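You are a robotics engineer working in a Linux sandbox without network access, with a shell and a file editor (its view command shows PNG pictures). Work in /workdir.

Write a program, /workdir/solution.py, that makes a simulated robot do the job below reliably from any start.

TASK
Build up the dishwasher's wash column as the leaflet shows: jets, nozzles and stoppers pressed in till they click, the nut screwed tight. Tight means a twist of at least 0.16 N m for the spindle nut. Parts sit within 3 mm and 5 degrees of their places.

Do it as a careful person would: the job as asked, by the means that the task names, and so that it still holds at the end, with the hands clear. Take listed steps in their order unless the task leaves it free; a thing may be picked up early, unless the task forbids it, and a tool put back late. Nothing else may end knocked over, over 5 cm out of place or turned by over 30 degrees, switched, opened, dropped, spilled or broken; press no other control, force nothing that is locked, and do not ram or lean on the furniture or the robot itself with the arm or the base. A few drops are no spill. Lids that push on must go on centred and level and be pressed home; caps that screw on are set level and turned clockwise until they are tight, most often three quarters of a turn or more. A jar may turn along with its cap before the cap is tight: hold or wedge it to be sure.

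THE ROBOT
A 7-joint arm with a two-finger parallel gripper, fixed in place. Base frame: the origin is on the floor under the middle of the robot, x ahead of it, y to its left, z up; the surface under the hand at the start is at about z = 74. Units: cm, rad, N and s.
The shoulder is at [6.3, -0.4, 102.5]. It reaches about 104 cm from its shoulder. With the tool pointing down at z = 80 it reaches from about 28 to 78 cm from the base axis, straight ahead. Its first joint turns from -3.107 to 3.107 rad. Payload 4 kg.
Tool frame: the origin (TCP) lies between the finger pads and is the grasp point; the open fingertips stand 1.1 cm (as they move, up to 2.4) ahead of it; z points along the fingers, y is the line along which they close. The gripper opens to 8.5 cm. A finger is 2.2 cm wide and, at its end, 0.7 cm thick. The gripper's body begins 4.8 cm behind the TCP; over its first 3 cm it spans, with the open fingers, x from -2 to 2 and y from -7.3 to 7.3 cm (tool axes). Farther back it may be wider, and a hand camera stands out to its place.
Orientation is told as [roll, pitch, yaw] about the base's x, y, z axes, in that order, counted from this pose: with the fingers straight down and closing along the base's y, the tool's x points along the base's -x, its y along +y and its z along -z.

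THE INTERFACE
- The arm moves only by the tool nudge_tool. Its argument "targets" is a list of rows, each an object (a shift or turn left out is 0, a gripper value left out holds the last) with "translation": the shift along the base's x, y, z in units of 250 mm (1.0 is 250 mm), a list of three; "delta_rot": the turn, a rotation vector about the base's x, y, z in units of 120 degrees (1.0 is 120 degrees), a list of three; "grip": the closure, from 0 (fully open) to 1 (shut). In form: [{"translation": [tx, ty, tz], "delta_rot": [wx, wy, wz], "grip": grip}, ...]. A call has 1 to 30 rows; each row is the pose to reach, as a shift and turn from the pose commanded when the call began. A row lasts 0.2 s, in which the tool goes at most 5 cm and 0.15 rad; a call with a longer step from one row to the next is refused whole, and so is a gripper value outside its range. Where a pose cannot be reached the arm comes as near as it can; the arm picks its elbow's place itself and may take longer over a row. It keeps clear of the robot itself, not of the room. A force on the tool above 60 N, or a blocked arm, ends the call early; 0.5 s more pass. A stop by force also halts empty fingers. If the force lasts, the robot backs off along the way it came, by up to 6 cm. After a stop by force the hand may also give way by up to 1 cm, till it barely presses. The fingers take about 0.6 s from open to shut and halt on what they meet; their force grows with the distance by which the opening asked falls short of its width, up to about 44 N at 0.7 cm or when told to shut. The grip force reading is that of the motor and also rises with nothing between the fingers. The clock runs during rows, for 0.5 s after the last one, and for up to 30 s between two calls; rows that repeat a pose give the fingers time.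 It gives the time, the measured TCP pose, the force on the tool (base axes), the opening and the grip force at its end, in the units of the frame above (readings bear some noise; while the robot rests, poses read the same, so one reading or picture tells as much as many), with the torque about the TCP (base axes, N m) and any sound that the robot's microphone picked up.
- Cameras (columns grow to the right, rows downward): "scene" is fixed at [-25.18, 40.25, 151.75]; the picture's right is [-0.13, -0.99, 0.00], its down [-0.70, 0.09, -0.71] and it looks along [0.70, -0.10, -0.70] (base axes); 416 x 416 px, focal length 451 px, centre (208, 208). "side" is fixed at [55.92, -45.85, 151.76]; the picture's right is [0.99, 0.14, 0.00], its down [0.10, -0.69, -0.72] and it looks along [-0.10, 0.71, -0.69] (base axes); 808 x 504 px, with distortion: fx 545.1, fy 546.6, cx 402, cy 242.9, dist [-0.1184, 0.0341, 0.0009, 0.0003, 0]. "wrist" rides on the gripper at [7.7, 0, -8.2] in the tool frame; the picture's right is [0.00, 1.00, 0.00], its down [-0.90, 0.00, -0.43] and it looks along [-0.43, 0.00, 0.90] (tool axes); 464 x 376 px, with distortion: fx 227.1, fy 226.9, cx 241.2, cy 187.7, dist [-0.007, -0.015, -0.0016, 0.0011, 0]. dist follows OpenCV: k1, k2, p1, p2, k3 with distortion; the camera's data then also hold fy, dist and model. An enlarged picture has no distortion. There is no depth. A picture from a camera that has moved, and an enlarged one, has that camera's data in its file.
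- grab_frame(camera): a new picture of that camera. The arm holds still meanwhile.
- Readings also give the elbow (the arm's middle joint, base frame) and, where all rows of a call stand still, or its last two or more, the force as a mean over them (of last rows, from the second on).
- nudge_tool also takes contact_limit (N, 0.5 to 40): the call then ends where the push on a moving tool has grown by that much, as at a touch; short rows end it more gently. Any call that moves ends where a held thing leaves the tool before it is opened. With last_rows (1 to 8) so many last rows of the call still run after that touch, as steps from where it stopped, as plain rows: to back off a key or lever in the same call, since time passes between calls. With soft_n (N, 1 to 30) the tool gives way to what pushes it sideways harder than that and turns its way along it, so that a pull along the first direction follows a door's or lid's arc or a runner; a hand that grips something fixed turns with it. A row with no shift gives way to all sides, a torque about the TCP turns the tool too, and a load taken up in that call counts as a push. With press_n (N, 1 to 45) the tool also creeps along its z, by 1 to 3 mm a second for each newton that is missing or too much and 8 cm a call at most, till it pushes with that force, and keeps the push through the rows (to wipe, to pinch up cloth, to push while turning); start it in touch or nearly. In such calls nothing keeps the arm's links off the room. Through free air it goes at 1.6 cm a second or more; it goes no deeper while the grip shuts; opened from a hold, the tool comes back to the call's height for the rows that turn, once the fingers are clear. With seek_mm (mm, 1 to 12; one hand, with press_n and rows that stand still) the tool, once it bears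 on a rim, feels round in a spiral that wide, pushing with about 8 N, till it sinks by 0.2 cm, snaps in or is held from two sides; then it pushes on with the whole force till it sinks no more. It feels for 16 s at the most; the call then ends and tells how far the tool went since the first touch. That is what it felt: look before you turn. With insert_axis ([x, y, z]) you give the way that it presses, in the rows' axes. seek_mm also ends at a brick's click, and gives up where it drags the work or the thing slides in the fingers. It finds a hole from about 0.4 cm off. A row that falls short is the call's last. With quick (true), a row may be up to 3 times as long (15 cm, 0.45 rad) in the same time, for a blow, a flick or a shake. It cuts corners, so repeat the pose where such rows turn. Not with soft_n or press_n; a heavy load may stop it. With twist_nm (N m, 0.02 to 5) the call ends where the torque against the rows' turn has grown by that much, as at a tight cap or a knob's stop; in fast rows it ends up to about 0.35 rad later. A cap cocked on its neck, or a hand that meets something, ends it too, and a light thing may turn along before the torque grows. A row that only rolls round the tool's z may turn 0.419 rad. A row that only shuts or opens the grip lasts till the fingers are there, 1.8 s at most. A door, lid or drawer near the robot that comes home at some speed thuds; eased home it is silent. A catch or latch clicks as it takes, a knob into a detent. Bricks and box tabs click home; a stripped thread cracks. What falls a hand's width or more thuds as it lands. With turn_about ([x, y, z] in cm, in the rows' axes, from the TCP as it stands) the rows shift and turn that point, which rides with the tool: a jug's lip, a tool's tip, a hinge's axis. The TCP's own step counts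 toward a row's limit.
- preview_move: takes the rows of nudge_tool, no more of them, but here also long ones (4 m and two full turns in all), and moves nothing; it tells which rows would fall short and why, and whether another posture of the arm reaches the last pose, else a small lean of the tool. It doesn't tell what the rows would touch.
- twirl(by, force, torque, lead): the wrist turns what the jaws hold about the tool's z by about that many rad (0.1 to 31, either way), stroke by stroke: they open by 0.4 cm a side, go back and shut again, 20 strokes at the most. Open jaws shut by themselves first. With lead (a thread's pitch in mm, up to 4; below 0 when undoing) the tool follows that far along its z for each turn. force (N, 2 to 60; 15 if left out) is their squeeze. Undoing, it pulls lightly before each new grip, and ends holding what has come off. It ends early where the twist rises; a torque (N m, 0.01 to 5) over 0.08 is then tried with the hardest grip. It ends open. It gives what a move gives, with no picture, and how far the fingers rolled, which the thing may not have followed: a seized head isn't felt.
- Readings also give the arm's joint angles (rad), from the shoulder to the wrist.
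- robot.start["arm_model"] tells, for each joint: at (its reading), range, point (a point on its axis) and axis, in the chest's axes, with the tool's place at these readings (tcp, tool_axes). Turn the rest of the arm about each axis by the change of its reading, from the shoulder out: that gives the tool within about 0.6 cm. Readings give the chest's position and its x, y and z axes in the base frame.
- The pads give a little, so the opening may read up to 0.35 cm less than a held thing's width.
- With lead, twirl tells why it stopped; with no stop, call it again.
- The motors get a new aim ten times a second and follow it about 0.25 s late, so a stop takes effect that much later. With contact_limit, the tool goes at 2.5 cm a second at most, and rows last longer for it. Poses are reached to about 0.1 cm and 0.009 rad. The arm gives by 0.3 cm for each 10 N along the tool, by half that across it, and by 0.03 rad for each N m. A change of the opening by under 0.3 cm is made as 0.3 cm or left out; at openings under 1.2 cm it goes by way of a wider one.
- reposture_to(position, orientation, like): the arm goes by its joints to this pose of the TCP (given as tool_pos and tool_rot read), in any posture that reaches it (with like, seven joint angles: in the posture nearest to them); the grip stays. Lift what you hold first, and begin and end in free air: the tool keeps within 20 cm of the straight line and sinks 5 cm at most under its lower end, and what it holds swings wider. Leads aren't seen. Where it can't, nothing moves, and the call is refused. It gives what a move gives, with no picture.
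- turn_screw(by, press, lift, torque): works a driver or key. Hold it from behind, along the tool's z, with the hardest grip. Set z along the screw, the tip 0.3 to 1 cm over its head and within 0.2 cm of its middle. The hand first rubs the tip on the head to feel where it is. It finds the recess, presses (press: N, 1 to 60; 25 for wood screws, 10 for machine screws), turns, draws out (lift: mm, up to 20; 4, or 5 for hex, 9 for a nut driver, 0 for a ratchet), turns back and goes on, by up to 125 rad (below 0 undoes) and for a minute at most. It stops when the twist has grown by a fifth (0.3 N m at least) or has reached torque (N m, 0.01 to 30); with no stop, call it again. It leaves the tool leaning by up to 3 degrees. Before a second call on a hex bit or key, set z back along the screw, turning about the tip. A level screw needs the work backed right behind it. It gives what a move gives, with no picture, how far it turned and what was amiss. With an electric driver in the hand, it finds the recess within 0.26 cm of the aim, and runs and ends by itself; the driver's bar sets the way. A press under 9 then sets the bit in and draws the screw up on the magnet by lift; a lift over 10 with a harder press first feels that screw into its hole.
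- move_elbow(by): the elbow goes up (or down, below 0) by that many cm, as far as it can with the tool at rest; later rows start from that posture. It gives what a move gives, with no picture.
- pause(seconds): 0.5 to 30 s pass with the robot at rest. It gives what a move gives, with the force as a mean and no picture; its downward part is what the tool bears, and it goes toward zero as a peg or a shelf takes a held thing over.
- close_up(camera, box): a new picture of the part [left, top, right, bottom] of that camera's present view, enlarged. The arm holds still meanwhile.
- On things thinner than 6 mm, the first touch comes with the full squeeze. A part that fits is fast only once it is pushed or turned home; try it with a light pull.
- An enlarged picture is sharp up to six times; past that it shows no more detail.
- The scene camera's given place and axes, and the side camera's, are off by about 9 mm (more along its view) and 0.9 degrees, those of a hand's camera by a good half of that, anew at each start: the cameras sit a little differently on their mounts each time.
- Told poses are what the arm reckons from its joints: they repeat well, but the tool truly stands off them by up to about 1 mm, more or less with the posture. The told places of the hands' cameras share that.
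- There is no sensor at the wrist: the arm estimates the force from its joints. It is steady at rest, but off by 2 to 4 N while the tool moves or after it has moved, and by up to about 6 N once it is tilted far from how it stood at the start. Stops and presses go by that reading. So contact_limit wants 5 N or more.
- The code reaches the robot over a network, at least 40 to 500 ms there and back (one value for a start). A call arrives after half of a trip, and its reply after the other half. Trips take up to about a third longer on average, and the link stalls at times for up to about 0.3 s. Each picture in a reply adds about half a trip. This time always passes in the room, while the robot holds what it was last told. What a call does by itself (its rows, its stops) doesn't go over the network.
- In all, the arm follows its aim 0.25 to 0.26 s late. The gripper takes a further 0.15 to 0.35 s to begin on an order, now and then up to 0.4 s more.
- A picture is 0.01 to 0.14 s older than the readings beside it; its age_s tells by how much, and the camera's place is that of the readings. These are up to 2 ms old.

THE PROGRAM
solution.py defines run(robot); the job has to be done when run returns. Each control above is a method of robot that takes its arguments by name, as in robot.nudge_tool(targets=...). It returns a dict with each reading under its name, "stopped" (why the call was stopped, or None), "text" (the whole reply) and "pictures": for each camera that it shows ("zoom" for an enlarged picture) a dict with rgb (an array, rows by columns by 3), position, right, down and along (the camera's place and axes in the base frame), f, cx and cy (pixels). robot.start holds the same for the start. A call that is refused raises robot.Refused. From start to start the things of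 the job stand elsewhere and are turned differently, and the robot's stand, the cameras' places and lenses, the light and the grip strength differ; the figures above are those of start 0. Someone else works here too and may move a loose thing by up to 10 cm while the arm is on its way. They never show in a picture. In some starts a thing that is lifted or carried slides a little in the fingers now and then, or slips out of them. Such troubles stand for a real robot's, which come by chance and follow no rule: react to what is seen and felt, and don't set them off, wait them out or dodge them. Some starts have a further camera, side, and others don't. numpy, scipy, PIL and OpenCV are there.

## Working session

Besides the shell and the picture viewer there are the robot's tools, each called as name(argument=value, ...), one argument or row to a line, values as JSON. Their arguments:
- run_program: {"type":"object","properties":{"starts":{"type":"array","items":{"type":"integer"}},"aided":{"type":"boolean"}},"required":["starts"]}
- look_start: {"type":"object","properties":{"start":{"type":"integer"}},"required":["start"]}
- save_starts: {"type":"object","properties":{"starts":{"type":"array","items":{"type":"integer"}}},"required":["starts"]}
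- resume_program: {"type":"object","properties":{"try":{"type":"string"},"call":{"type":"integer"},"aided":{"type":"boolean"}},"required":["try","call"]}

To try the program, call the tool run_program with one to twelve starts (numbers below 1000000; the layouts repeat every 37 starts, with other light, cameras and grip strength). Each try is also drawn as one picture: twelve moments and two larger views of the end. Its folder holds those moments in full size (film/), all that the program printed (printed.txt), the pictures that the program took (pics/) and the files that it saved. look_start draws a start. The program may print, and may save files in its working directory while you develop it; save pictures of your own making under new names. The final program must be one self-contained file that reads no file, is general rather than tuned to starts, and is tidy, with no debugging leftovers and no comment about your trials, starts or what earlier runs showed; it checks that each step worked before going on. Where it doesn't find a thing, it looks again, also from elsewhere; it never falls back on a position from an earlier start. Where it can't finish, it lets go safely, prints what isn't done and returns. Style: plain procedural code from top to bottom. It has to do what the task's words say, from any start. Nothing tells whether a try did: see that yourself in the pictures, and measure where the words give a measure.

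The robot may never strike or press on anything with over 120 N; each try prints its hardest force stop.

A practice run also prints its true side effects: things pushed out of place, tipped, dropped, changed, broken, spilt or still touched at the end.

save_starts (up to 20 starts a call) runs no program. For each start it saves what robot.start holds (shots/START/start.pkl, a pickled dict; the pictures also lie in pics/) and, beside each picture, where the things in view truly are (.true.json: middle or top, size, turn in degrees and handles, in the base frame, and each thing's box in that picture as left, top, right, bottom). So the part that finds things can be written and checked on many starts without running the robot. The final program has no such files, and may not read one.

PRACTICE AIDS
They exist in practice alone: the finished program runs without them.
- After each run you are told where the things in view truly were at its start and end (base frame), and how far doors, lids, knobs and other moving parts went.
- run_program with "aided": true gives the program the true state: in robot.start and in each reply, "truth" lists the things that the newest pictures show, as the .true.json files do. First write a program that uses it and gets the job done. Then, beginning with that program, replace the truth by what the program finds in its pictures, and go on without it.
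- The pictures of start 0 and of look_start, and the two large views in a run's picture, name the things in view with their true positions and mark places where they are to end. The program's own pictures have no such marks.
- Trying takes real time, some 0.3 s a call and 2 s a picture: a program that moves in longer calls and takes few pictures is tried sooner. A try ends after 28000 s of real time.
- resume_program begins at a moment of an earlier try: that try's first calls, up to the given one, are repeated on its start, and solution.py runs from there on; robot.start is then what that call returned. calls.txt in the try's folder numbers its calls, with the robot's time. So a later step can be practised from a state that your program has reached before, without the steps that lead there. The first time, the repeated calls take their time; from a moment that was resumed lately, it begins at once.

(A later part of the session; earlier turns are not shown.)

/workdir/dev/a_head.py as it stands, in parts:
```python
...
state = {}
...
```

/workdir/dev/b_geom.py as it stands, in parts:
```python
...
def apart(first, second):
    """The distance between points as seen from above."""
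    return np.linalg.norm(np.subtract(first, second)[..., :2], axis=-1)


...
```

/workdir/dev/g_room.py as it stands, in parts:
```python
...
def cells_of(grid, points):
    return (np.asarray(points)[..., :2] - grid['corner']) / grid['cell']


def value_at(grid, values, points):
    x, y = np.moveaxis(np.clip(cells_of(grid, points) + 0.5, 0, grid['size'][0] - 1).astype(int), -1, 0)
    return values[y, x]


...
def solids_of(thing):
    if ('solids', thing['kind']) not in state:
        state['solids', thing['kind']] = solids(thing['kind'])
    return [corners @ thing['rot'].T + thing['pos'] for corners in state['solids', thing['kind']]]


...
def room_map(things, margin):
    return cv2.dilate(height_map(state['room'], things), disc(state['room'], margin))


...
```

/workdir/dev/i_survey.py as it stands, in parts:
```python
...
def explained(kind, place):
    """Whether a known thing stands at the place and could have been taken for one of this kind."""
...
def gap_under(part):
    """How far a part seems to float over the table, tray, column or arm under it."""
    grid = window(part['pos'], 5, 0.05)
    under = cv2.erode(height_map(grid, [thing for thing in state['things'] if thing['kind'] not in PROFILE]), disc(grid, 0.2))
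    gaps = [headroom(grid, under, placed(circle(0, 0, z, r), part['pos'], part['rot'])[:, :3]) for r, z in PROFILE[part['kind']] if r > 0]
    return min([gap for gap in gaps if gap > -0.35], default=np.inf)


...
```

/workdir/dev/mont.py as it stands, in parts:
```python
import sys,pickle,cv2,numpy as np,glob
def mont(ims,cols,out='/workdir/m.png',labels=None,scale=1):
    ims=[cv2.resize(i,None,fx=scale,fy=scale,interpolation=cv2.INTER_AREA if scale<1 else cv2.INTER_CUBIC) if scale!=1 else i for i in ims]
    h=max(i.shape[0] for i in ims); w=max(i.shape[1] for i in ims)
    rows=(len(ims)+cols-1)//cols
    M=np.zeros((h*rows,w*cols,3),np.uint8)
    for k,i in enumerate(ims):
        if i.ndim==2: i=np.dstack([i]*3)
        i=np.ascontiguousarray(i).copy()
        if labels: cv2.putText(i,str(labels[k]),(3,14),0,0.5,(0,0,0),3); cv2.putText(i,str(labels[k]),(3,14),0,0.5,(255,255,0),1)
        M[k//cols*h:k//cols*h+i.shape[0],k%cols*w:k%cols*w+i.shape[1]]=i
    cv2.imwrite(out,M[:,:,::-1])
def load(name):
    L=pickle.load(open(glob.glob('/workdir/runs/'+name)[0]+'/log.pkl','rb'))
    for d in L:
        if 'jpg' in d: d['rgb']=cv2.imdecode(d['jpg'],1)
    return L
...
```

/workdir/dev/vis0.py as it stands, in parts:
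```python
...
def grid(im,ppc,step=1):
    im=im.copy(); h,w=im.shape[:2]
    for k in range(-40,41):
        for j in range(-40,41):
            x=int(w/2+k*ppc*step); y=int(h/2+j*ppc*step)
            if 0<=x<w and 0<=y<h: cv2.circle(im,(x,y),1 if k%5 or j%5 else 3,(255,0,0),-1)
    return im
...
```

View /workdir/runs/039_start160/film.png

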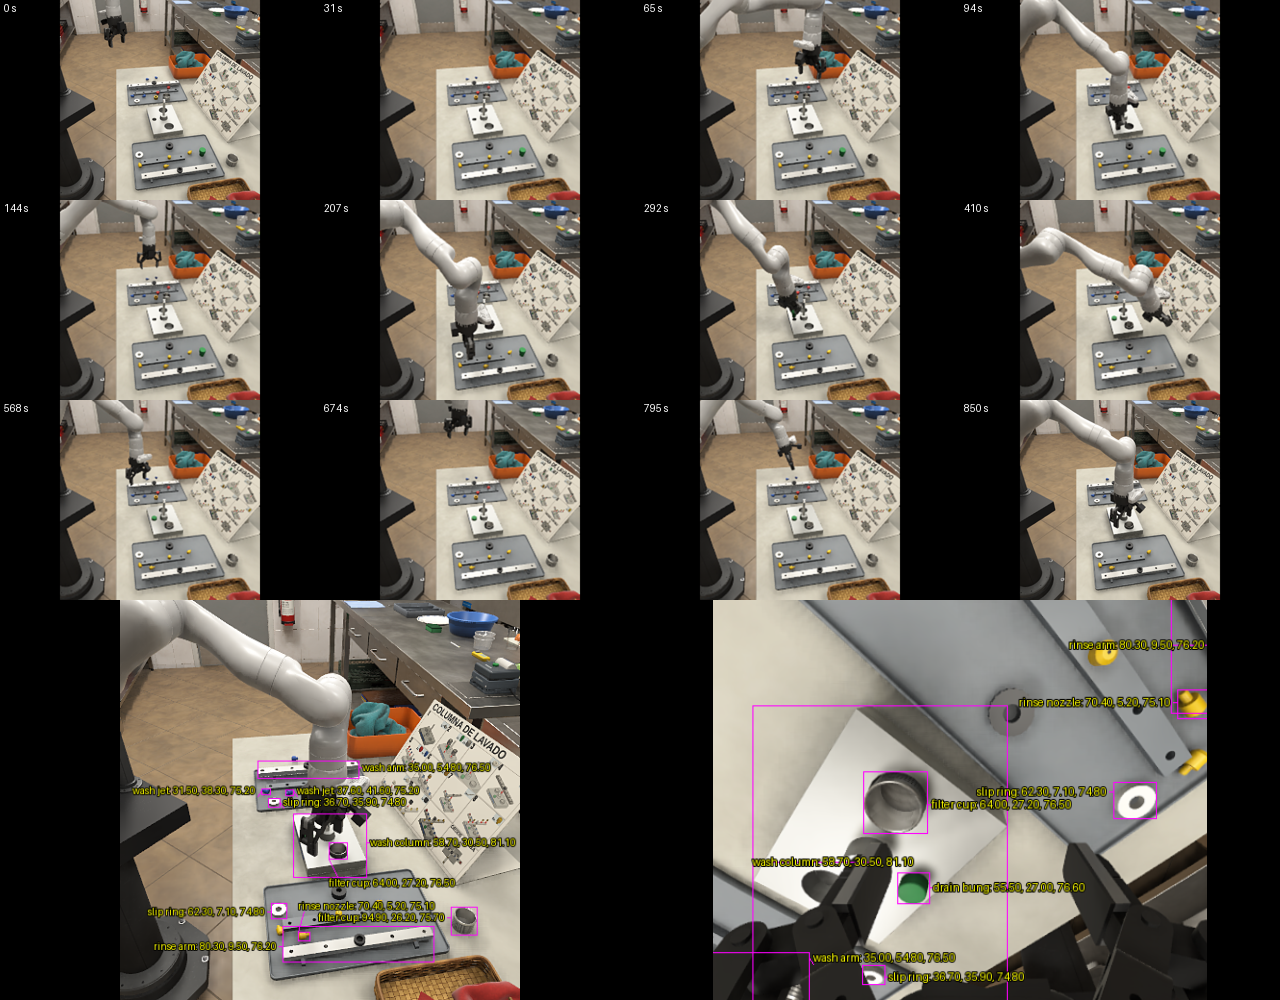

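```bash
cd /workdir/dev; cat i_survey.py
```

```text
# ---------------------------------------------------------------- surveying the table

def put_camera(eye, heading, lean):
    rot = attitude(heading, lean)
    travel(eye - rot @ CAMERA, rot, FULL_WIDTH)


def straighten_arm():
    """Takes the hand high over the table, and the arm into the posture with the elbow up."""
    move(np.r_[state['pos'][:2], max(state['pos'][2], state['table'] + 36)])
    angle = azimuth(state['pos'])
    pos, heading = polar(50, angle, state['table'] + 38), angle + np.sign(state['reply']['joint angles'][6]) * np.pi / 2
    try:
        act('reposture_to', position=pos.tolist(), orientation=[0.0, 0.0, float(wrap(heading + np.pi))], like=posture(pos, attitude(heading)).tolist())
    except Setback:
        act('move_elbow', by=20)


def survey(middle, spread, radius=58.0):
    """Pictures of the table from an arc high over it."""
    angles, side = middle + np.linspace(spread, -spread, round(spread / 0.13) + 1), np.copysign(1, state['reply']['joint angles'][6])
    views = []
    for angle in angles if azimuth(state['pos']) > middle else angles[::-1]:
        put_camera(polar(radius, angle, state['table'] + 45), angle + side * np.pi / 2, 0.25)
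        views += [picture_of(polar(reach, angle + side * 3.3 / reach, state['table']), 44) for reach in (42, 78)]
    return views


def stereo_views(angle):
    """Three pictures of the far side of the table, taken a little apart."""
    put_camera(polar(56, angle, state['table'] + 45), angle, 0.75)
    pos, rot = state['aim']
    views = []
    for offset in ([0, 0, 0], [0, 3.5, 0], [3.2, 0, 1.5]):
        expect(move(pos + rot @ offset))
        views.append(picture_of(state['pos'] + state['rot'] @ [-10, 0, 30], np.inf))
    return views


def feel_block(column):
    """The height of the column's block, felt with the fingertips near one of its corners."""
    high, corner = state['aim'][0][2], column['pos'] + column['rot'] @ [7.5, -4.5, 0]
    heading = min(bearing(corner - column['pos']) + np.pi / 4 * np.array([1, 3, 5, 7]), key=lambda a: abs(wrap(a - azimuth(corner))))
    travel(np.r_[corner[:2], high], attitude(heading), 0)
    shift((corner[2] + tip_reach(0) + 3 - high) * UP)
    heights = [column['pos'][2] + 3]
    for _ in range(4):
        shift((column['pos'][2] - 3 + tip_reach(0) - state['pos'][2]) * UP, step=0.15, contact_limit=5)
        heights.append(state['pos'][2] - tip_reach(0))
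        shift(0.6 * UP)
        if abs(heights[-1] - heights[-2]) < 0.06:
            break
    shift((high - state['pos'][2]) * UP)
    return heights[-1]


def calibrate(column, views):
    """Finds the error of the hand camera's mount and the column's exact pose. Returns whether that worked."""
    pad_views, column_views = [], [view for view in views if in_picture(view, project(view, column['pos']))]
    for turn in (-2.2, -0.75, 0.75, 2.2):
        put_camera(column['pos'] + 30 * UP + 4.7 * flat(azimuth(column['pos']) + turn), azimuth(column['pos']) + turn, 0.0)
        column_views.append(picture_of(column['pos'], 30))
        if abs(turn) > 1:
            pad_views += [(picture_of(state['pos'] + state['rot'] @ [0.5, side * 4.55, 1.0], 6), side) for side in (-1, 1)]
    height = feel_block(column)
    found, share = solve_camera(pad_views, column_views, np.r_[column['pos'][:2], height], bearing(column['rot'][:, 0]))
    if share > 0.75:
        state['camera error'], state['table'] = found[:6], height - BLOCK[2]
        column.update(pos=np.r_[found[6:8], height], rot=turned(found[8] * UP))
    return share > 0.75


def map_clutter():
    """Notes the height of the large things on the table that are no part of the job."""
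    room, table, points = state['room'], state['table'], state['points']
    state['clutter'] = np.full(room['size'], table, np.float32)
    known = value_at(room, room_map(state['things'], 1.2), points)
    state['points'] = points = points[(points[:, 2] > table + 1.8) & (known < np.maximum(points[:, 2] - 5, table + 0.1))]
    _, voxels, counts = np.unique(np.floor(points / 1.2), axis=0, return_inverse=True, return_counts=True)
    points = points[counts[voxels.ravel()] >= 8]
    x, y = np.clip(cells_of(room, points) + 0.5, 0, room['size'][0] - 1).astype(int).T
    heights = state['clutter'].copy()
    np.maximum.at(heights, (y, x), np.where(points[:, 2] > table + 22, table + 34, points[:, 2] + 0.5))
    heights = cv2.morphologyEx(heights, cv2.MORPH_CLOSE, disc(room, 2.0))
    heights = np.minimum(heights, cv2.medianBlur(heights, 5) + 6)
    _, labels, sizes, _ = cv2.connectedComponentsWithStats(np.uint8(heights > table + 1))
    area = sizes[labels, cv2.CC_STAT_AREA] * room['cell'] ** 2
    state['clutter'] = np.where(area < 30, np.float32(table), heights)
    state['bulky'] = cv2.erode(np.uint8((area > 120) & (heights > table + 6.5)), disc(room, 0.8))


def find_tray(views, kind):
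    """The tray of this kind, or None. The rests for its arm lie on the side away from the column."""
    centre, trials = state['column']['pos'], [(None, None, 0.0)]
    edges = np.vstack([outline(kind, None), rectangle(*TRAY_SIZE, 0)])
    for _, place, yaw in spot(views, window(centre, 64, 0.4), edges, state['table'] + 1.2, np.radians(np.arange(0, 360, 2)), 0.3, 8)[:4]:
        if not any(thing['kind'] in TRAY and apart(thing['pos'], place) < 20 for thing in state['things']):
            yaw += 0 if (place - centre) @ flat(yaw + np.pi / 2) * TRAY[kind]['rests'] > 0 else np.pi
            trials.append(fit(views, kind, np.r_[place[:2], state['table'] + TRAY_FLOOR], turned(yaw * UP), [0.5, 0.5, 0.01, 1e-4, 1e-4, 0.03], (7, 5, 3, 2)))
    pos, rot, share = max(trials, key=lambda trial: trial[2])
    return dict(kind=kind, pos=pos, rot=rot) if share > 0.4 else None


def candidates(views, kind, fallen=False):
    """Places and yaws at which the survey's pictures may show a thing of this kind, best first."""
    table, centre = state['table'], state['column']['pos']
    if kind in ARM:
        edges = outline(kind, None)
        finds = spot(views, window(centre, 64, 0.3), edges[edges[:, 2] == 0], table + 1.0 + ARM[kind]['depth'], np.radians(np.arange(0, 180, 2)), 0.3, 3)
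        return [(place, yaw) for _, place, yaw in finds]
    grid, radius, top = window(centre, 64, 0.2), max(r for r, _ in PROFILE[kind]), max(z for _, z in PROFILE[kind])
    if kind in COLOURED:
        level = table + (3.0 if kind == 'bung' and not fallen else 1.1)
        colour = fused(views, grid, level, lambda view: colour_mask(view['smooth'], kind))[..., 0]
        score = cv2.GaussianBlur(colour, (0, 0), 2) - 1.5 * cv2.blur(colour, (41, 41))
        return [(place, 0.0) for place, _ in peaks(score, grid, level, 0.12, 0.8)]
    if fallen:
        finds = spot(views, grid, rectangle(top, 2 * radius, 0, 0.1), table + 0.3 + radius, np.radians(np.arange(0, 180, 10)))
        return [(place, yaw) for _, place, yaw in finds]
    finds = spot(views, grid, np.vstack([circle(0, 0, 0, r, int(40 * r)) for r, z in PROFILE[kind] if z == top]), table + 0.3 + top)
    return [(place - top / 2 * UP, 0.0) for _, place, _ in finds]


def explained(kind, place):
    """Whether a known thing stands at the place and could have been taken for one of this kind."""
    if value_at(state['room'], state['bulky'], place):
        return True
    for thing in state['things']:
        local = (place - thing['pos']) @ thing['rot']
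        if thing['kind'] in (*TRAY, 'spindle'):
            alike = False
        elif thing['kind'] in ARM:
            alike = kind not in COLOURED and abs(local[0]) < 16 and abs(local[1]) < 1.3 and (kind not in ARM or not thing.get('mounted'))
        elif thing['kind'] == 'column':
            alike = kind not in COLOURED and local[2] < 0.3 and min(apart(local, well) for well in [(0, 0, 0), (*BUNG_WELL, 0), *[(*xy, 0) for xy in CUP_WELLS]]) < 1.5
        else:
            alike = (kind not in ARM and apart(place, centre_of(thing)) < 0.4 + max(r for r, _ in PROFILE[thing['kind']])
                     and (kind not in COLOURED or kind == thing['kind'] or (kind, thing['kind']) == ('nozzle', 'bush')))
        if alike:
            return True
    return False


def look_at(point, span, across=None):
    """A close picture of a point, as nearly from above as the arm and the room allow, or well across the view given."""
    heights, sights = room_map(state['things'], 2.0), room_map(state['things'], 0.0)
    now, now_rot = state['aim']
    options = []
    for distance in (max(21, 1.5 * span), max(29, 1.5 * span + 8)):
        for heading in azimuth(point) + np.arange(-6, 7) * 0.4:
            for lean, slant in ((0, 0), (0, -0.55), (0.3, 0), (0.55, 0.05), (0.55, 0.55), (0.85, 0.35), (0.85, 0.85)):
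                rot, sight = attitude(heading, lean), attitude(heading, slant)[:, 2]
                pos = point - distance * sight - rot @ CAMERA
                if strain(pos, rot) > 0.8 or headroom(state['room'], heights, np.vstack(underside(FULL_WIDTH, lean)) @ rot.T + pos) < 2:
                    continue
                angle = slant if across is None else np.arccos(np.clip(sight @ unit(point - across['pos']), -1, 1)) - 0.6
                hidden = headroom(state['room'], sights, point - np.outer(np.arange(4, distance, 0.4), sight)) < 0
                turn = abs(wrap(heading - azimuth(pos)) - wrap(heading_of(now_rot) - azimuth(now))) + abs(lean - lean_of(now_rot))
                options.append((4 * abs(angle) + abs(slant) + 2 * hidden + strain(pos, rot) + 0.2 * turn + 0.05 * distance, pos, rot))
    if not options:
        return None
    travel(*min(options, key=lambda option: option[0])[1:], None if state['held'] else FULL_WIDTH)
    return picture_of(point, span)


def gap_under(part):
    """How far a part seems to float over the table, tray, column or arm under it."""
    grid = window(part['pos'], 5, 0.05)
    under = cv2.erode(height_map(grid, [thing for thing in state['things'] if thing['kind'] not in PROFILE]), disc(grid, 0.2))
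    gaps = [headroom(grid, under, placed(circle(0, 0, z, r), part['pos'], part['rot'])[:, :3]) for r, z in PROFILE[part['kind']] if r > 0]
    return min([gap for gap in gaps if gap > -0.35], default=np.inf)


def rested(part):
    """The part, set down on what lies under it. Pictures tell its height less well than that does."""
    gap = gap_under(part)
    return dict(part, pos=part['pos'] - (gap if gap < 0.45 else 0) * UP)


def right_shade(part, views):
    """Whether a part is as light, dark or brassy as it should be; that tells the rings, the bush and the nut apart."""
    if part['kind'] not in TWO_SIDED:
        return True
    radius, height = np.max(PROFILE[part['kind']], 0)
    body = np.vstack([circle(0, 0, share * height, r) for r, share in ((0.85, 1), (radius - 0.15, 1), (radius - 0.1, 0.5), (radius - 0.1, 0.25))])
    colours = [sample(view['smooth'], project(view, placed(body, part['pos'], part['rot'])[None, :, :3]))[0] for view in views]
    light = [np.median(colour[:, 0]) / np.percentile(view['smooth'][..., 0], 60) for colour, view in zip(colours, views)]
    brass = max(np.mean(colour_mask(colour, 'bush') > 0.3) for colour in colours) > 0.12
    return {'bush': brass, 'ring': max(light) > 0.9 and not brass, 'nut': min(light) < 1.05 and not brass}[part['kind']]


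def examine(kind, place, yaw, views):
    """The thing of this kind at the place, seen closely, or None if there is none."""
    pos, rot = place, turned(yaw * UP)
    close = [look_at(place, 20 if kind in ARM else 9)]
    close += [look_at(place, 20 if kind in ARM else 9, close[0])] if close[0] else []
    close = [view for view in close if view]
    if not close:
        return None
    if kind in ARM:
        trials = [fit(close + views, kind, pos, rot @ turned([0, pitch, 0]), [0.5, 0.5, 0.5, 0.02, 0.05, 0.05], (9, 7, 5, 3, 2)) for pitch in (-0.08, 0, 0.08)]
        pos, rot, share = max(trials, key=lambda trial: trial[2])
        return dict(kind=kind, pos=pos, rot=rot) if share > 0.3 else None
    part, share = identify(close, kind, place, 1.8)
    if kind in TWO_SIDED and part['rot'][2, 2] < 0:
        part.update(pos=part['pos'] + 2 * middle_of(kind) * part['rot'][:, 2], rot=part['rot'] * [1, -1, -1])
    if share < (0.5 if gap_under(part) < 0.45 else 0.7) or explained(kind, centre_of(part)) or not right_shade(part, close):
        return None
    return rested(part)


def missing(kind):
    return COUNT[kind] - sum(thing['kind'] == kind for thing in state['things'])


def find_in(views, kind, fallen=False, tries=3):
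    """Adds what is missing of a kind to the known things, as far as the survey's pictures lead to it."""
    for place, yaw in candidates(views, kind, fallen) if missing(kind) else []:
        if missing(kind) and tries and not explained(kind, place):
            thing = examine(kind, place, yaw, views)
            state['things'] += [thing] if thing else []
            tries -= not thing
```

```bash
cd /workdir/dev; cat j_grasp.py
```

```text
# ---------------------------------------------------------------- planning

def mounted(kind):
    return [thing for thing in state['things'] if thing['kind'] == kind and thing.get('mounted')]


def loose(kind):
    return [thing for thing in state['things'] if thing['kind'] == kind and not thing.get('mounted')]


def on_spindle(kind):
    return kind in (*TWO_SIDED, *ARM)


def proper_yaw(kind):
    return bearing(state['column']['rot'][:, 0]) + (np.pi / 2 if kind == 'rinse arm' else 0)


def seats(kind):
    """The free places for a part of this kind, each told as the part would be once it is mounted there."""
    base = mounted(PLUGS[kind][0])[0] if kind in PLUGS else state['column']
    if kind in PLUGS:
        spots = [(side * x, 0, 0) for x in PLUGS[kind][1] for side in (-1, 1)]
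    elif on_spindle(kind):
        stack = sum(len(mounted(other)) * thickness for other, thickness in THICKNESS.items())
        spots = [(0, 0, BOSS_HEIGHT + stack + (ARM[kind]['depth'] if kind in ARM else 0))]
    else:
        spots = [(*BUNG_WELL, 0)] if kind == 'bung' else [(*well, -WELL_DEPTH) for well in CUP_WELLS]
    places = [dict(kind=kind, pos=base['pos'] + base['rot'] @ spot, rot=turned(proper_yaw(kind) * UP), mounted=base, spot=np.array(spot, float)) for spot in spots]
    return [place for place in places if all(np.linalg.norm(place['pos'] - other['pos']) > 1 for other in mounted(kind))]


def riders(arm):
    return [thing for thing in state['things'] if thing.get('mounted') is arm]


def turn_arm_model(arm, yaw):
    """Notes that a mounted arm, with what is pressed into it, stands at this yaw."""
    arm['rot'] = turned(yaw * UP)
    for plug in riders(arm):
        plug['pos'] = arm['pos'] + arm['rot'] @ plug['spot']


def contacts(part, for_seat):
    """Ways for the pads to meet a part: the hand's heading, the width between them, and the points at which they touch."""
    kind, axis = part['kind'], part['rot'][:, 2]
    radius, low, high = HOLD[kind][:3]
    line = part['pos'] + np.outer(np.linspace(low, high, 7)[1:-1], axis)
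    if kind in ARM:
        return [(bearing(side * part['rot'][:, 0]), 2 * radius, line + x * part['rot'][:, 0]) for side in (-1, 1) for x in (0, -3.5, 3.5, -7, 7)]
    if abs(axis[2]) > 0.98:
        return [(heading, 2 * radius, line) for heading in np.arange(24) * np.pi / 12]
    ways, corners = [(bearing(side * axis), 2 * radius, line) for side in (-1, 1)], np.vstack(solids_of(part))
    for heading in [] if for_seat else bearing(axis) + np.arange(48) * np.pi / 24:
        across = corners @ flat(heading + np.pi / 2)
        ends = np.array([corners[across < across.min() + 0.03].mean(0), corners[across > across.max() - 0.03].mean(0)])
        if abs(np.sin(heading - bearing(axis))) > 0.1 and np.ptp(across) > 0.88 * np.linalg.norm(ends[1] - ends[0]):
            ways.append((heading, np.ptp(across), ends))
    return ways


def in_hand(part, pos, rot, width):
    """The part in the frame of a hand at this pose. The pads set it straight if it lies nearly square to them."""
    held = dict(kind=part['kind'], pos=(part['pos'] - pos) @ rot, rot=rot.T @ part['rot'], width=width)
    if abs(held['rot'][1, 2]) < 0.21:
        centre, axis, across = centre_of(held) * [1, 0, 1], unit(held['rot'][:, 2] * [1, 0, 1]), np.array([0.0, 1.0, 0.0])
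        held['rot'] = np.stack([np.cross(across, axis), across, axis], 1)
        held['pos'] = held['pos'] + centre - centre_of(held)
    return held


def upright_lean(held):
    """The hand's lean at which the held part stands upright."""
    return np.arctan2(held['rot'][0, 2], -held['rot'][2, 2])


def finger_points(width, opening, lean):
    return np.vstack([underside(width, lean)[0], underside(opening, lean)[0]])


def effort(pos, rot):
    return max(strain(pos, rot), strain(pos + 6 * UP, rot))


def grips(part, for_seat):
    """Ways to take a part, best first. With for_seat, the pads leave free the end that goes into its seat."""
    kind, things, grid = part['kind'], others(part), window(centre_of(part), 12 if part['kind'] in ARM else 8, 0.05)
    fine, coarse = height_map(grid, things), room_map(things, 0.8)
    maps = [(gap, cv2.dilate(fine, disc(grid, margin)), cost) for gap, margin, cost in ((0.7, 0.35, 0), (0.4, 0.2, 0.15), (0.22, 0.1, 0.4))]
    slides, lifts, found = np.arange(-12, 13) * 0.1, np.arange(40) * 0.1, []
    for heading, width, line in contacts(part, for_seat):
        tip = tip_reach(width)
        for lean in np.radians([-30, -20, -15, -10, -5, 0, 10, 20, 30, 45, 60] if len(line) > 2 else [-15, 0, 20, 40]):
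            rot = attitude(heading, lean)
            start = line.mean(0) - tip * rot[:, 2]
            held, load = in_hand(part, start, rot, width), effort(start, rot)
            if load >= 1 or for_seat and not can_stand(held):
                continue
            doubt = sum(np.linalg.norm(turn_between(rot, tried)) < 0.3 for tried in part.get('tried', []))
            body = 0.5 - headroom(state['room'], coarse, underside(width + 1.4, lean)[1] @ rot.T + start)
            corners = lattice([-PAD_HALF_WIDTH, PAD_HALF_WIDTH], [0], [tip - 3.75, tip]) @ rot.T
            for gap, heights, cost in maps:
                starts = start + np.outer(slides, flat(heading))
                floor = -headroom(grid, heights, finger_points(width, width + 2 * gap, lean) @ rot.T + starts[:, None])
                poses = starts[:, None] + (np.maximum(floor + 0.05, body)[:, None] + lifts)[..., None] * UP
                x, _, z = np.moveaxis((line - poses[:, :, None]) @ rot, -1, 0)
                depth = np.clip(np.minimum(tip - z, PAD_HALF_WIDTH - np.abs(x)), -0.1, 0.7)
                depth = depth.mean(-1) if len(line) > 2 else 0.5 * depth.min(-1) + 0.2 * depth.max(-1)
                costs = np.interp(depth, [0.07, 0.08, 0.15, 0.35, 0.7], [99, 3, 1.6, 0.5, 0]) + 0.15 * np.abs(x.mean(-1)) + 0.03 * np.abs(tip - 1.1 - z.mean(-1))
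                if for_seat:
                    spare = ((poses[:, :, None] + corners - part['pos']) @ part['rot'][:, 2]).min(-1) - HOLD[kind][3]
                    costs += np.interp(spare, [-0.41, -0.4, -0.01, 0, 0.15], [99, 1.1, 0.8, 0.25, 0]) + 99 * (kind == 'nut') * (np.abs(x.mean(-1)) > 0.05)
                best = np.unravel_index(costs.argmin(), costs.shape)
                if costs[best] < 9:
                    found.append(dict(part=part, pos=poses[best], rot=rot, opening=width + 2 * gap, held=in_hand(part, poses[best], rot, width),
                                      floor=starts[best[0], 2] + floor[best[0]],
                                      cost=costs[best] + cost + 0.8 * doubt + 0.6 * load ** 2 + 0.5 * abs(lean) + 0.1 * apart(line.mean(0), centre_of(part))))
    return sorted(found, key=lambda grip: grip['cost'])


def can_stand(held):
    """Whether the hand can lean so that the held part stands upright; for the nut it must not lean at all."""
    lean = upright_lean(held)
    return abs(held['rot'][1, 2]) < 0.1 and (abs(lean) < 0.06 if held['kind'] == 'nut' else -0.75 < lean < 1.55)


def seat_maps(kind):
    """The free seats for a kind, each with the height maps that the fingers and the rest of the hand have to clear there."""
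    things = [thing for thing in state['things'] if not (on_spindle(kind) and thing['kind'] == 'spindle')]
    coarse, found = room_map(things, 0.6), []
    for seat in seats(kind):
        grid = window(seat['pos'], 12 if kind in ARM else 8, 0.1)
        found.append((seat, grid, cv2.dilate(height_map(grid, things), disc(grid, 0.2)), coarse))
    return found


def sag(seat):
    """How far a seat sinks under a push, since the arms rock on the spindle."""
    return ARM[PLUGS[seat['kind']][0]]['rock'] * abs(seat['spot'][0]) if seat['kind'] in PLUGS else 0.0


def seating(held, maps):
    """The best way to put the held part on a free seat, or None. It tells the hand's attitude, and how far short of the seat it has to stop."""
    kind, lean, found = held['kind'], upright_lean(held), []
    fingers, body = finger_points(held['width'], held['width'] + 0.8, lean), underside(held['width'] + 0.8, lean)[1]
    for seat, grid, fine, coarse in maps if can_stand(held) else []:
        for heading in proper_yaw(kind) + np.arange(0, 2 * np.pi, np.pi if kind in ARM else np.pi / 18):
            rot = attitude(heading, lean)
            pos = seat['pos'] - rot @ held['pos']
            load = max(effort(pos, rot), strain(pos + (10 if on_spindle(kind) else 3) * UP, rot))
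            if load >= 1:
                continue
            room = headroom(state['room'], coarse, body @ rot.T + pos) - sag(seat) - 0.2
            short = max(0, -room, -headroom(grid, fine, fingers @ rot.T + pos))
            if on_spindle(kind) and abs(held['pos'][0]) < 3:
                short = max(short, state['column']['pos'][2] + SPINDLE_HEIGHT - pos[2] - 4.4 * np.cos(lean))
            if short <= HOLD[kind][4] and not (kind in PLUGS and room < 0):
                turn = abs(wrap(heading - azimuth(pos)))
                found.append(dict(seat=seat, rot=rot, short=short, cost=0.8 * load ** 2 + 0.1 * short + 0.15 * max(0, 2 - room) + 0.05 * turn))
    return min(found, key=lambda way: way['cost'], default=None)


def pressing(part, width=0):
    """The hand's place, told from a mounted part's, and its attitude for pressing on the part with the fingertips."""
    heights, top, found = room_map(state['things'], 0.6), max(z for _, z in PROFILE[part['kind']]) * UP, []
    for lean in (0, -0.2, 0.2, 0.4, 0.6):
        for heading in np.arange(18) * np.pi / 9:
            rot = attitude(heading, lean)
            offset = top - rot @ [-np.sign(lean), 0, tip_reach(width)]
            room = headroom(state['room'], heights, underside(width, lean)[1] @ rot.T + part['pos'] + offset) - sag(part)
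            load = effort(part['pos'] + offset, rot)
            found.append((load ** 2 + 2 * abs(lean) + 9 * (load >= 1 or room < 0.2), offset, rot))
    return min(found, key=lambda way: way[0])[1:]


def shoving(part):
    """The hand's first and last place and its attitude for pushing a part out of a tight corner, or None if that gains no room."""
    centre, corners, found = centre_of(part), np.vstack(solids_of(part)), []
    grid, coarse, (fingers, body) = window(centre, 10, 0.05), room_map(others(part), 0.8), underside(0, 0)
    fine = cv2.dilate(height_map(grid, others(part)), disc(grid, 0.15))
    clear = cv2.distanceTransform(np.uint8(fine < corners[:, 2].min() + 0.25), cv2.DIST_L2, 5) * grid['cell']
    for angle in np.arange(24) * np.pi / 12:
        way, steps = flat(angle), np.arange(-0.5, 3.1, 0.25)
        room = value_at(grid, clear, centre + np.outer(steps[2:], way))
        for quarter in range(4) if (room > np.minimum(np.maximum.accumulate(room), 1.6) - 0.1).all() and room[-1] > room[0] + 0.4 else []:
            rot = attitude(angle + quarter * np.pi / 2)
            track = centre + np.outer(steps + ((corners - centre) @ way).min() - PAD_HALF_WIDTH, way)
            track[:, 2] += max(0.1 - headroom(grid, fine, fingers @ rot.T + track[:, None]).min(),
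                               0.5 - headroom(state['room'], coarse, body @ rot.T + track[:, None]).min())
            bite, load = corners[:, 2].max() + tip_reach(0) - track[0, 2], max(effort(track[0], rot), effort(track[-1], rot))
            if bite > 0.3 and load < 1:
                found.append((2 * room.clip(0, 3).mean() + 2 * min(bite, 1) - load + 0.3 * way @ unit(state['column']['pos'] - centre), track[0], track[-1], rot))
    return max(found, key=lambda way: way[0])[1:] if found and part['kind'] not in ARM else None


def parking_places():
    """Clear places on the trays' floors, the handiest first."""
    room, level = state['room'], state['table'] + TRAY_FLOOR
    clear = cv2.distanceTransform(np.uint8(np.abs(room_map(state['things'], 0) - level) < 0.1), cv2.DIST_L2, 5) * room['cell']
    y, x = np.indices(room['size']) * room['cell'] + (room['corner'] - SHOULDER[:2])[::-1, None, None]
    score = np.where(clear > 2, np.minimum(clear, 4.2) + 10 - np.maximum(np.abs(np.hypot(x, y) - 52), 8) / 6 + 0.01 * clear, 0).astype(np.float32)
    return [place for place, _ in peaks(score, room, level, 0, 3)][:4]


def parking(held, places, heights):
    """The best way to lay the held part down so that it can be taken better: upright, or else a plug on its side."""
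    kind, found = held['kind'], []
    corners = np.vstack(solids_of(held))
    for lean in np.r_[np.radians([-25, -10, 0, 15, 30, 45, 60]), np.clip(upright_lean(held), -0.45, 1.05)]:
        fingers, body = finger_points(held['width'], held['width'] + 1.0, lean), underside(held['width'] + 1.0, lean)[1]
        for place in places:
            for heading in azimuth(place) + np.arange(-5, 6) * 0.5:
                rot = attitude(heading, lean)
                pos = place - rot @ centre_of(held)
                pos[2] = place[2] - (corners @ rot[2]).min()
                drop = max(0, place[2] - pos[2] - (fingers @ rot[2]).min(), 0.5 - headroom(state['room'], heights, body @ rot.T + pos))
                axis, load = rot @ held['rot'][:, 2], effort(pos, rot)
                tilt = np.arccos(np.clip(abs(axis[2]) if kind in TWO_SIDED else axis[2], -1, 1))
                lying = abs(tilt - np.pi / 2) + (tilt > TIPS_BACK) + 0.3 * max(0, abs(wrap(bearing(axis) - azimuth(place))) - 0.8)
                miss = min(4 * tilt + 0.1, lying) if kind in COLOURED else min(tilt, lying + 1)
                if load < 1 and drop < 0.8:
                    found.append(dict(pos=pos + drop * UP, rot=rot, cost=2 * miss + drop + 0.6 * load ** 2 + 0.3 * abs(lean)
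                                      + 0.01 * apart(place, state['pos']) + 0.02 * max(0, apart(place, SHOULDER) - 58)))
    return min(found, key=lambda way: way['cost'], default=None)


def swing_path(arm, yaw):
    """The hand's poses for turning a mounted arm to this yaw by one of its ends, or None if it cannot be done."""
    now, kind, found = bearing(arm['rot'][:, 0]), arm['kind'], []
    heights, width = room_map(others(arm, *riders(arm)), 0.8), ARM[kind]['width']
    hand = np.vstack(underside(width + 1.6, 0))
    angles = np.linspace(now, now + wrap(yaw - now) + np.copysign(FINGER_PLAY, wrap(yaw - now)), int(abs(wrap(yaw - now)) / 0.06) + 2)
    if any(headroom(state['room'], state['clutter'], arm['pos'] + np.outer([-17, -13, 13, 17], flat(angle))) < 2.5 for angle in angles):
        return None
    for end in (0, np.pi):
        for facing in (0, np.pi):
            path = [(arm['pos'] + (ARM[kind]['length'] / 2 - 4) * flat(angle + end) + (tip_reach(width) - 0.8 * ARM[kind]['depth']) * UP,
                     attitude(angle + end + facing)) for angle in angles]
            load = max(effort(*pose) for pose in path)
            if load < 1 and all(headroom(state['room'], heights, hand @ rot.T + pos) > 0.3 for pos, rot in path):
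                found.append((load, path))
    return min(found, key=lambda way: way[0], default=(0, None))[1]


def best_grip(parts, for_seat, dearest):
    """The best grip on one of these parts, either to mount it or to lay it down elsewhere; None if there is none."""
    options = sorted((grip for part in parts for grip in grips(part, for_seat) if grip['cost'] < dearest), key=lambda grip: grip['cost'])
    best, least = None, np.inf
    if options:
        maps, places, heights = seat_maps(parts[0]['kind']), parking_places(), room_map(state['things'], 0.8)
        leans = [round(lean_of(grip['rot']), 2) for grip in options]
        varied = [grip for index, grip in enumerate(options) if index < 20 or leans[:index].count(leans[index]) < 5]
        for grip in options[:60] if for_seat else varied:
            way = grip['cost'] < least - 0.3 and (seating(grip['held'], maps) if for_seat else parking(grip['held'], places, heights))
            if way and grip['cost'] + way['cost'] < least:
                best, least = dict(grip, way=way, for_seat=for_seat), grip['cost'] + way['cost']
    return best


def plan(kind):
    """How to go on with a kind of part: a grip, and the arm that has to be swung first, if any, with its new yaw.

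    A sure grip that leads to the seat comes first, then laying a part down where it is better to take, then any grip.
    """
    arms = [arm for name in ARM for arm in mounted(name)][::-1]
    awkward = [part for part in loose(kind) if not part.get('parked') and kind not in ARM]
    for parts, for_seat, dearest in ((loose(kind), True, 1.45), (awkward, False, 2.0), (loose(kind), True, 9), (loose(kind), False, 9)):
        grip = best_grip(parts, for_seat, dearest)
        if grip:
            return grip, None, None
        for turn in np.radians([30, -30, 60, -60, 90, -90]) if parts else []:
            for arm in arms:
                now = bearing(arm['rot'][:, 0])
                if swing_path(arm, now + turn):
                    turn_arm_model(arm, now + turn)
                    grip = best_grip(parts, for_seat, dearest)
                    turn_arm_model(arm, now)
                    if grip:
                        return grip, arm, now + turn
    return None, None, None
```

```bash
cd /workdir/dev; cat lib.py; cat > t60.py <<'EOF'
from lib import *
import pickle
L=pickle.load(open('../runs/039_start160/log.pkl','rb'))
S=[d for d in L if d['tag']=='state']
e=S[-1]
state.update(e['state']); state.update({k:e[k] for k in ('clutter','bulky','points')})
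p=np.array([94.8,26.2,75.7])
print(value_at(state['room'],state['bulky'],p), value_at(state['room'],state['clutter'],p), explained('cup',p))
part=dict(kind='cup',pos=p-[0,0,1.7],rot=np.eye(3))
print(gap_under(part), state['table'])
import matplotlib; matplotlib.use('Agg'); import matplotlib.pyplot as plt
r=state['room']; ext=[r['corner'][0],r['corner'][0]+r['size'][0]*r['cell'],r['corner'][1],r['corner'][1]+r['size'][1]*r['cell']]
fig,ax=plt.subplots(1,2,figsize=(14,7))
ax[0].imshow(room_map(state['things'],0),origin='lower',extent=ext,vmin=74,vmax=95); ax[0].plot(*p[:2],'r+')
ax[1].imshow(state['bulky'],origin='lower',extent=ext); ax[1].plot(*p[:2],'r+')
P=state['points']; m=apart(P,p)<15; ax[1].scatter(P[m,0],P[m,1],c=P[m,2],s=1,cmap='jet',vmin=74,vmax=95)
for a in ax: a.set_xlim(60,115); a.set_ylim(-5,60)
plt.savefig('/workdir/m.png')
EOF
python3 t60.py; cat g_room.py
```

```text
import glob
for f in sorted(glob.glob('/workdir/dev/[a-y]_*.py')): exec(compile(open(f).read(),f,'exec'))
from mont import mont, load, sm
from vis0 import truth, grid
np.set_printoptions(precision=3,suppress=True,linewidth=170)
def old_view(d):
    state.update(pos=d['p'],rot=d['R'],width=d['width']); return d
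def draw(v,m,s=2,im=None,col=(255,0,255)):
    if im is None: im=cv2.resize(v['rgb'],None,fx=s,fy=s,interpolation=cv2.INTER_CUBIC)
    for u in project(v,m[:,:3]):
        if np.abs(u).max()<5000: cv2.circle(im,tuple(int(round(x)) for x in ((u+0.5)*s-0.5)*16),14,col,-1,cv2.LINE_AA,4)
    return im
0 78.48511 False
inf 73.97


# ---------------------------------------------------------------- the room and the way through it

def window(centre, half, cell):
    """A square grid on the table."""
    return dict(corner=np.array(centre[:2], float) - half, cell=cell, size=(int(2 * half / cell),) * 2)


def cells_of(grid, points):
    return (np.asarray(points)[..., :2] - grid['corner']) / grid['cell']


def value_at(grid, values, points):
    x, y = np.moveaxis(np.clip(cells_of(grid, points) + 0.5, 0, grid['size'][0] - 1).astype(int), -1, 0)
    return values[y, x]


def disc(grid, radius):
    return cv2.getStructuringElement(cv2.MORPH_ELLIPSE, (2 * round(radius / grid['cell']) + 1,) * 2)


def lattice(xs, ys, zs):
    return np.stack(np.meshgrid(xs, ys, zs), -1).reshape(-1, 3)


def slab(x, y, length, width, low, high):
    return lattice([x - length / 2, x + length / 2], [y - width / 2, y + width / 2], [low, high])


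def frustum(first, second):
    return np.vstack([circle(0, 0, z, r, 24)[:, :3] for r, z in (first, second)])


def solids(kind):
    """A thing as convex solids, each given by its corners in the thing's own frame."""
    if kind == 'column':
        return [slab(0, 0, *BLOCK[:2], -BLOCK[2], 0), frustum((1.7, 0), (1.7, BOSS_HEIGHT))]
    if kind == 'spindle':
        return [frustum((0.6, 0), (0.6, SPINDLE_HEIGHT))]
    if kind in TRAY:
        tray, (length, width) = TRAY[kind], TRAY_SIZE
        return ([slab(0, 0, length, width, 0, 0), slab(tray['rack'][0], 0, tray['rack'][1], 2.4, 0, 1.0)]
                + [piece for side in (-1, 1) for piece in (slab(side * (length - RIM) / 2, 0, RIM, width, 0, 0.6),
                                                           slab(0, side * (width - RIM) / 2, length, RIM, 0, 0.6),
                                                           slab(side * 11, tray['rests'], 0.8, 4.4, 0, 0.8))])
    if kind in ARM:
        arm = ARM[kind]
        return ([slab(share * arm['length'], 0, arm['length'] / 16, arm['width'], -arm['depth'], 0) for share in np.arange(-7.5, 8) / 16]
                + [frustum((arm['hub'][0], 0), arm['hub'])])
    return [frustum(*pair) for pair in zip(PROFILE[kind], PROFILE[kind][1:])]


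def solids_of(thing):
    if ('solids', thing['kind']) not in state:
        state['solids', thing['kind']] = solids(thing['kind'])
    return [corners @ thing['rot'].T + thing['pos'] for corners in state['solids', thing['kind']]]


def height_map(grid, things):
    """The height of the table, of these things and of what else stands on it, over a grid."""
    heights = np.full(grid['size'], state['table'], np.float32)
    for corners in sorted((corners for thing in things for corners in solids_of(thing)), key=lambda corners: corners[:, 2].max()):
        cv2.fillConvexPoly(heights, cv2.convexHull(np.int32(cells_of(grid, corners) * 16)), corners[:, 2].max(), shift=4)
    room = state['room']
    onto = np.c_[np.eye(2) * grid['cell'] / room['cell'], cells_of(room, grid['corner'])]
    return np.maximum(heights, cv2.warpAffine(state['clutter'], onto, grid['size'], flags=cv2.INTER_NEAREST | cv2.WARP_INVERSE_MAP))


def others(*left_out):
    return [thing for thing in state['things'] if not any(thing is other for other in left_out)]


def room_map(things, margin):
    return cv2.dilate(height_map(state['room'], things), disc(state['room'], margin))


def headroom(grid, heights, points):
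    """How far a set of points may sink before it touches the height map."""
    return (points[..., 2] - value_at(grid, heights, points)).min(-1)


def underside(width, lean):
    """Points on the faces of the hand that look down at this lean: those of the fingers, and those of the rest."""
    key = ('underside', round(width, 1), lean > 0)
    if key not in state:
        faces = []
        for index, box in enumerate(hand_boxes(key[1])):
            x, y, z = (np.linspace(low, high, int((high - low) / (0.25 if index < 4 else 1.0)) + 2) for low, high in box.T)
            faces.append(np.vstack([lattice(x, y, z[-1]), lattice(x[0 if lean > 0 else -1], y, z)]))
        state[key] = np.vstack(faces[:4]), np.vstack(faces[4:])
    return state[key]


def swings(start, end):
    """Ways round the robot's base from one pose to another, with the hand leaning early, evenly, late or not in between."""
    first, last = (np.array([apart(pos, SHOULDER), azimuth(pos), pos[2], wrap(heading_of(rot) - azimuth(pos)), lean_of(rot)])
                   for pos, rot in (start, end))
    roll = state['reply']['joint angles'][6]
    first[3] = roll + wrap(first[3] - roll)
    turned_first, turned_last = np.r_[first[:4], last[4]], np.r_[last[:4], first[4]]
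    upright = [np.r_[min(key[0], 62), key[1:4], 0] for key in (first, last)]
    for keys in ([first, last], [first, turned_last, last], [first, turned_first, last], [first, *upright, last]):
        path = [start]
        for a, b in zip(keys, keys[1:]):
            run = b - a
            count = int(max(np.linalg.norm(run[:3] * [1, max(a[0], b[0]), 1]) / 3, np.hypot(run[1] + run[3], run[4]) / 0.13)) + 1
            for key in a + np.outer(np.arange(1, count + 1) / count, run):
                path.append((polar(*key[:3]), attitude(key[1] + key[3], key[4])))
        yield path


def arched(path, heights, width):
    """The path, raised so that the hand and what it holds pass over the height map."""
    load = np.vstack(solids_of(state['held'])) if state['held'] else np.zeros((0, 3))
    z = np.array([pos[2] + max(0, 1.5 - headroom(state['room'], heights, np.vstack([*underside(width, lean_of(rot)), load]) @ rot.T + pos))
                  for pos, rot in path])
    for _ in range(len(z) ** 2):
        z[1:-1] = np.maximum(z[1:-1], (z[:-2] + z[2:]) / 2)
    return [(np.r_[pos[:2], height], rot) for (pos, rot), height in zip(path, z)]


def way_to(pos, rot, width):
    """The easiest path to a pose over all that stands in the way. It passes things closely only where the arm's reach demands it."""
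    least, best = np.inf, None
    for margin in (2.0, 0.8):
        heights = np.maximum(room_map(state['things'], margin), state['table'] + 4)
        for path in swings(state['aim'], (pos, rot)):
            path = arched(path, heights, width)
            worst = max(strain(*pose) for pose in path)
            if worst < max(0.8, strain(pos, rot), strain(*state['aim'])) + 0.1:
                return path
            if worst < least:
                least, best = worst, path
        if least < 2:
            break
    return best


def expect(reply):
    if reply['stopped']:
        raise Setback(reply['stopped'])


def travel(pos, rot, width=None):
    """Goes to a pose: straight up as far as is needed, over all that stands in the way, and straight down."""
    path = way_to(pos, rot, max(state['width'], width or 0))
    if path[0][0][2] > state['aim'][0][2] + 0.3:
        expect(move(path[0][0]))
    steps = []
    for (a, _), (b, to_rot) in zip(path, path[1:]):
        count = int(np.linalg.norm(b - a) / 4.5) + 1
        steps += [(a + (b - a) * (index + 1) / count, to_rot) for index in range(count)]
    expect(follow(steps, width))
    if np.linalg.norm(path[-1][0] - state['pos']) > 1.0 or np.linalg.norm(turn_between(rot, state['rot'])) > 0.1:
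        state['fell short'] = True
        raise Setback('the arm fell short')
    if abs(state['reply']['joint angles'][2]) > 0.45:
        act('move_elbow', by=10)
    if np.linalg.norm(pos - state['pos']) > 0.2:
        expect(move(pos, rot, step=2, contact_limit=12))Traceback (most recent call last):
  File "/workdir/dev/t60.py", line 11, in <module>
    import matplotlib; matplotlib.use('Agg'); import matplotlib.pyplot as plt
    ^^^^^^^^^^^^^^^^^
ModuleNotFoundError: No module named 'matplotlib'
```

```bash
cd /workdir; ls shots | tr '\n' ' '; ls shots/$(ls shots | head -1) shots/$(ls shots | head -1)/pics; cat dev/vis0.py | head -30; python3 - <<'EOF'
from dev.ed import *
sub('dev/g_room.py','''def height_map(grid, things):
    """The height of the table, of these things and of what else stands on it, over a grid."""
    heights = np.full(grid['size'], state['table'], np.float32)
    for corners in sorted((corners for thing in things for corners in solids_of(thing)), key=lambda corners: corners[:, 2].max()):
        cv2.fillConvexPoly(heights, cv2.convexHull(np.int32(cells_of(grid, corners) * 16)), corners[:, 2].max(), shift=4)
    room = state['room']
    onto = np.c_[np.eye(2) * grid['cell'] / room['cell'], cells_of(room, grid['corner'])]
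    return np.maximum(heights, cv2.warpAffine(''','''def tops_of(grid, things):
    """The height of the table and of these things over a grid."""
    heights = np.full(grid['size'], state['table'], np.float32)
    for corners in sorted((corners for thing in things for corners in solids_of(thing)), key=lambda corners: corners[:, 2].max()):
        cv2.fillConvexPoly(heights, cv2.convexHull(np.int32(cells_of(grid, corners) * 16)), corners[:, 2].max(), shift=4)
    return heights


def height_map(grid, things):
    """The height of the table, of these things and of the clutter on it, over a grid."""
    room = state['room']
    onto = np.c_[np.eye(2) * grid['cell'] / room['cell'], cells_of(room, grid['corner'])]
    return np.maximum(tops_of(grid, things), cv2.warpAffine(''')
sub('dev/i_survey.py',"under = cv2.erode(height_map(grid,","under = cv2.erode(tops_of(grid,")
EOF
```

```text
0 1 10 11 12 13 14 15 16 17 18 19 2 3 4 5 6 7 8 9 shots/0:
pics
start.pkl

shots/0/pics:
000_scene.json
000_scene.png
000_scene.true.json
000_side.json
000_side.png
000_side.true.json
000_wrist.json
000_wrist.png
000_wrist.true.json
import numpy as np, cv2, json, glob, re
from scipy.spatial.transform import Rotation as Rot
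from scipy.optimize import least_squares
from mont import mont, load
def axes(v): return np.stack([v['right'],v['down'],v['along']],1)
def fixed(v,d):
    M=axes(v); u,_,w=np.linalg.svd(M); M=u@w
    M2=M@Rot.from_rotvec(d[3:]).as_matrix()
    return dict(v,position=v['position']+M@d[:3],right=M2[:,0],down=M2[:,1],along=M2[:,2])
def project(v,P):
    Q=(np.asarray(P,float)-v['position'])@axes(v)
    x,y=Q[...,0]/Q[...,2],Q[...,1]/Q[...,2]
    if 'dist' in v:
        k1,k2,p1,p2,k3=v['dist']; r=np.minimum(x*x+y*y,2.5); s=1+k1*r+k2*r*r+k3*r**3
        x,y=x*s+2*p1*x*y+p2*(r+2*x*x),y*s+p1*(r+2*y*y)+2*p2*x*y
    return np.stack([v['cx']+v['f']*x-0.5,v['cy']+v.get('fy',v['f'])*y-0.5],-1)
def sample(img,uv):
    uv=uv.astype(np.float32)
    return cv2.remap(img,uv[...,0],uv[...,1],cv2.INTER_LINEAR)
def ortho(v,c,yaw,half,ppc):
    a=np.arange(-half[0],half[0],1/ppc); b=np.arange(-half[1],half[1],1/ppc)
    A,B=np.meshgrid(a,-b)
    P=np.array(c)+A[...,None]*[np.cos(yaw),np.sin(yaw),0]+B[...,None]*[-np.sin(yaw),np.cos(yaw),0]
    return sample(v['rgb'],project(v,P))
def truth(i):
    seen={}
    for f in glob.glob(f'/workdir/shots/{i}/pics/*.true.json'):
        for t in json.load(open(f))['things']: seen[(t['name'],tuple(t['centre']))]=t
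    return list(seen.values())
def grid(im,ppc,step=1):
```

save_starts(
  starts=[185,186,187,188,189,190,191,192,193,194,195,196,197,198,199,200,201,202,203,204],
)

```text
shots/185: start.pkl, pics/000_scene.true.json, pics/000_wrist.true.json, pics/000_side.true.json
shots/186: start.pkl, pics/000_scene.true.json, pics/000_wrist.true.json, pics/000_side.true.json
shots/187: start.pkl, pics/000_scene.true.json, pics/000_wrist.true.json, pics/000_side.true.json
shots/188: start.pkl, pics/000_scene.true.json, pics/000_wrist.true.json, pics/000_side.true.json
shots/189: start.pkl, pics/000_scene.true.json, pics/000_wrist.true.json, pics/000_side.true.json
shots/190: start.pkl, pics/000_scene.true.json, pics/000_wrist.true.json, pics/000_side.true.json
shots/191: start.pkl, pics/000_scene.true.json, pics/000_wrist.true.json, pics/000_side.true.json
shots/192: start.pkl, pics/000_scene.true.json, pics/000_wrist.true.json, pics/000_side.true.json
shots/193: start.pkl, pics/000_scene.true.json, pics/000_wrist.true.json, pics/000_side.true.json
shots/194: start.pkl, pics/000_scene.true.json, pics/000_wrist.true.json, pics/000_side.true.json
shots/195: start.pkl, pics/000_scene.true.json, pics/000_wrist.true.json, pics/000_side.true.json
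shots/196: start.pkl, pics/000_scene.true.json, pics/000_wrist.true.json, pics/000_side.true.json
shots/197: start.pkl, pics/000_scene.true.json, pics/000_wrist.true.json, pics/000_side.true.json
shots/198: start.pkl, pics/000_scene.true.json, pics/000_wrist.true.json, pics/000_side.true.json
shots/199: start.pkl, pics/000_scene.true.json, pics/000_wrist.true.json, pics/000_side.true.json
shots/200: start.pkl, pics/000_scene.true.json, pics/000_wrist.true.json, pics/000_side.true.json
shots/201: start.pkl, pics/000_scene.true.json, pics/000_wrist.true.json, pics/000_side.true.json
shots/202: start.pkl, pics/000_scene.true.json, pics/000_wrist.true.json, pics/000_side.true.json
shots/203: start.pkl, pics/000_scene.true.json, pics/000_wrist.true.json, pics/000_side.true.json
shots/204: start.pkl, pics/000_scene.true.json, pics/000_wrist.true.json, pics/000_side.true.json
```

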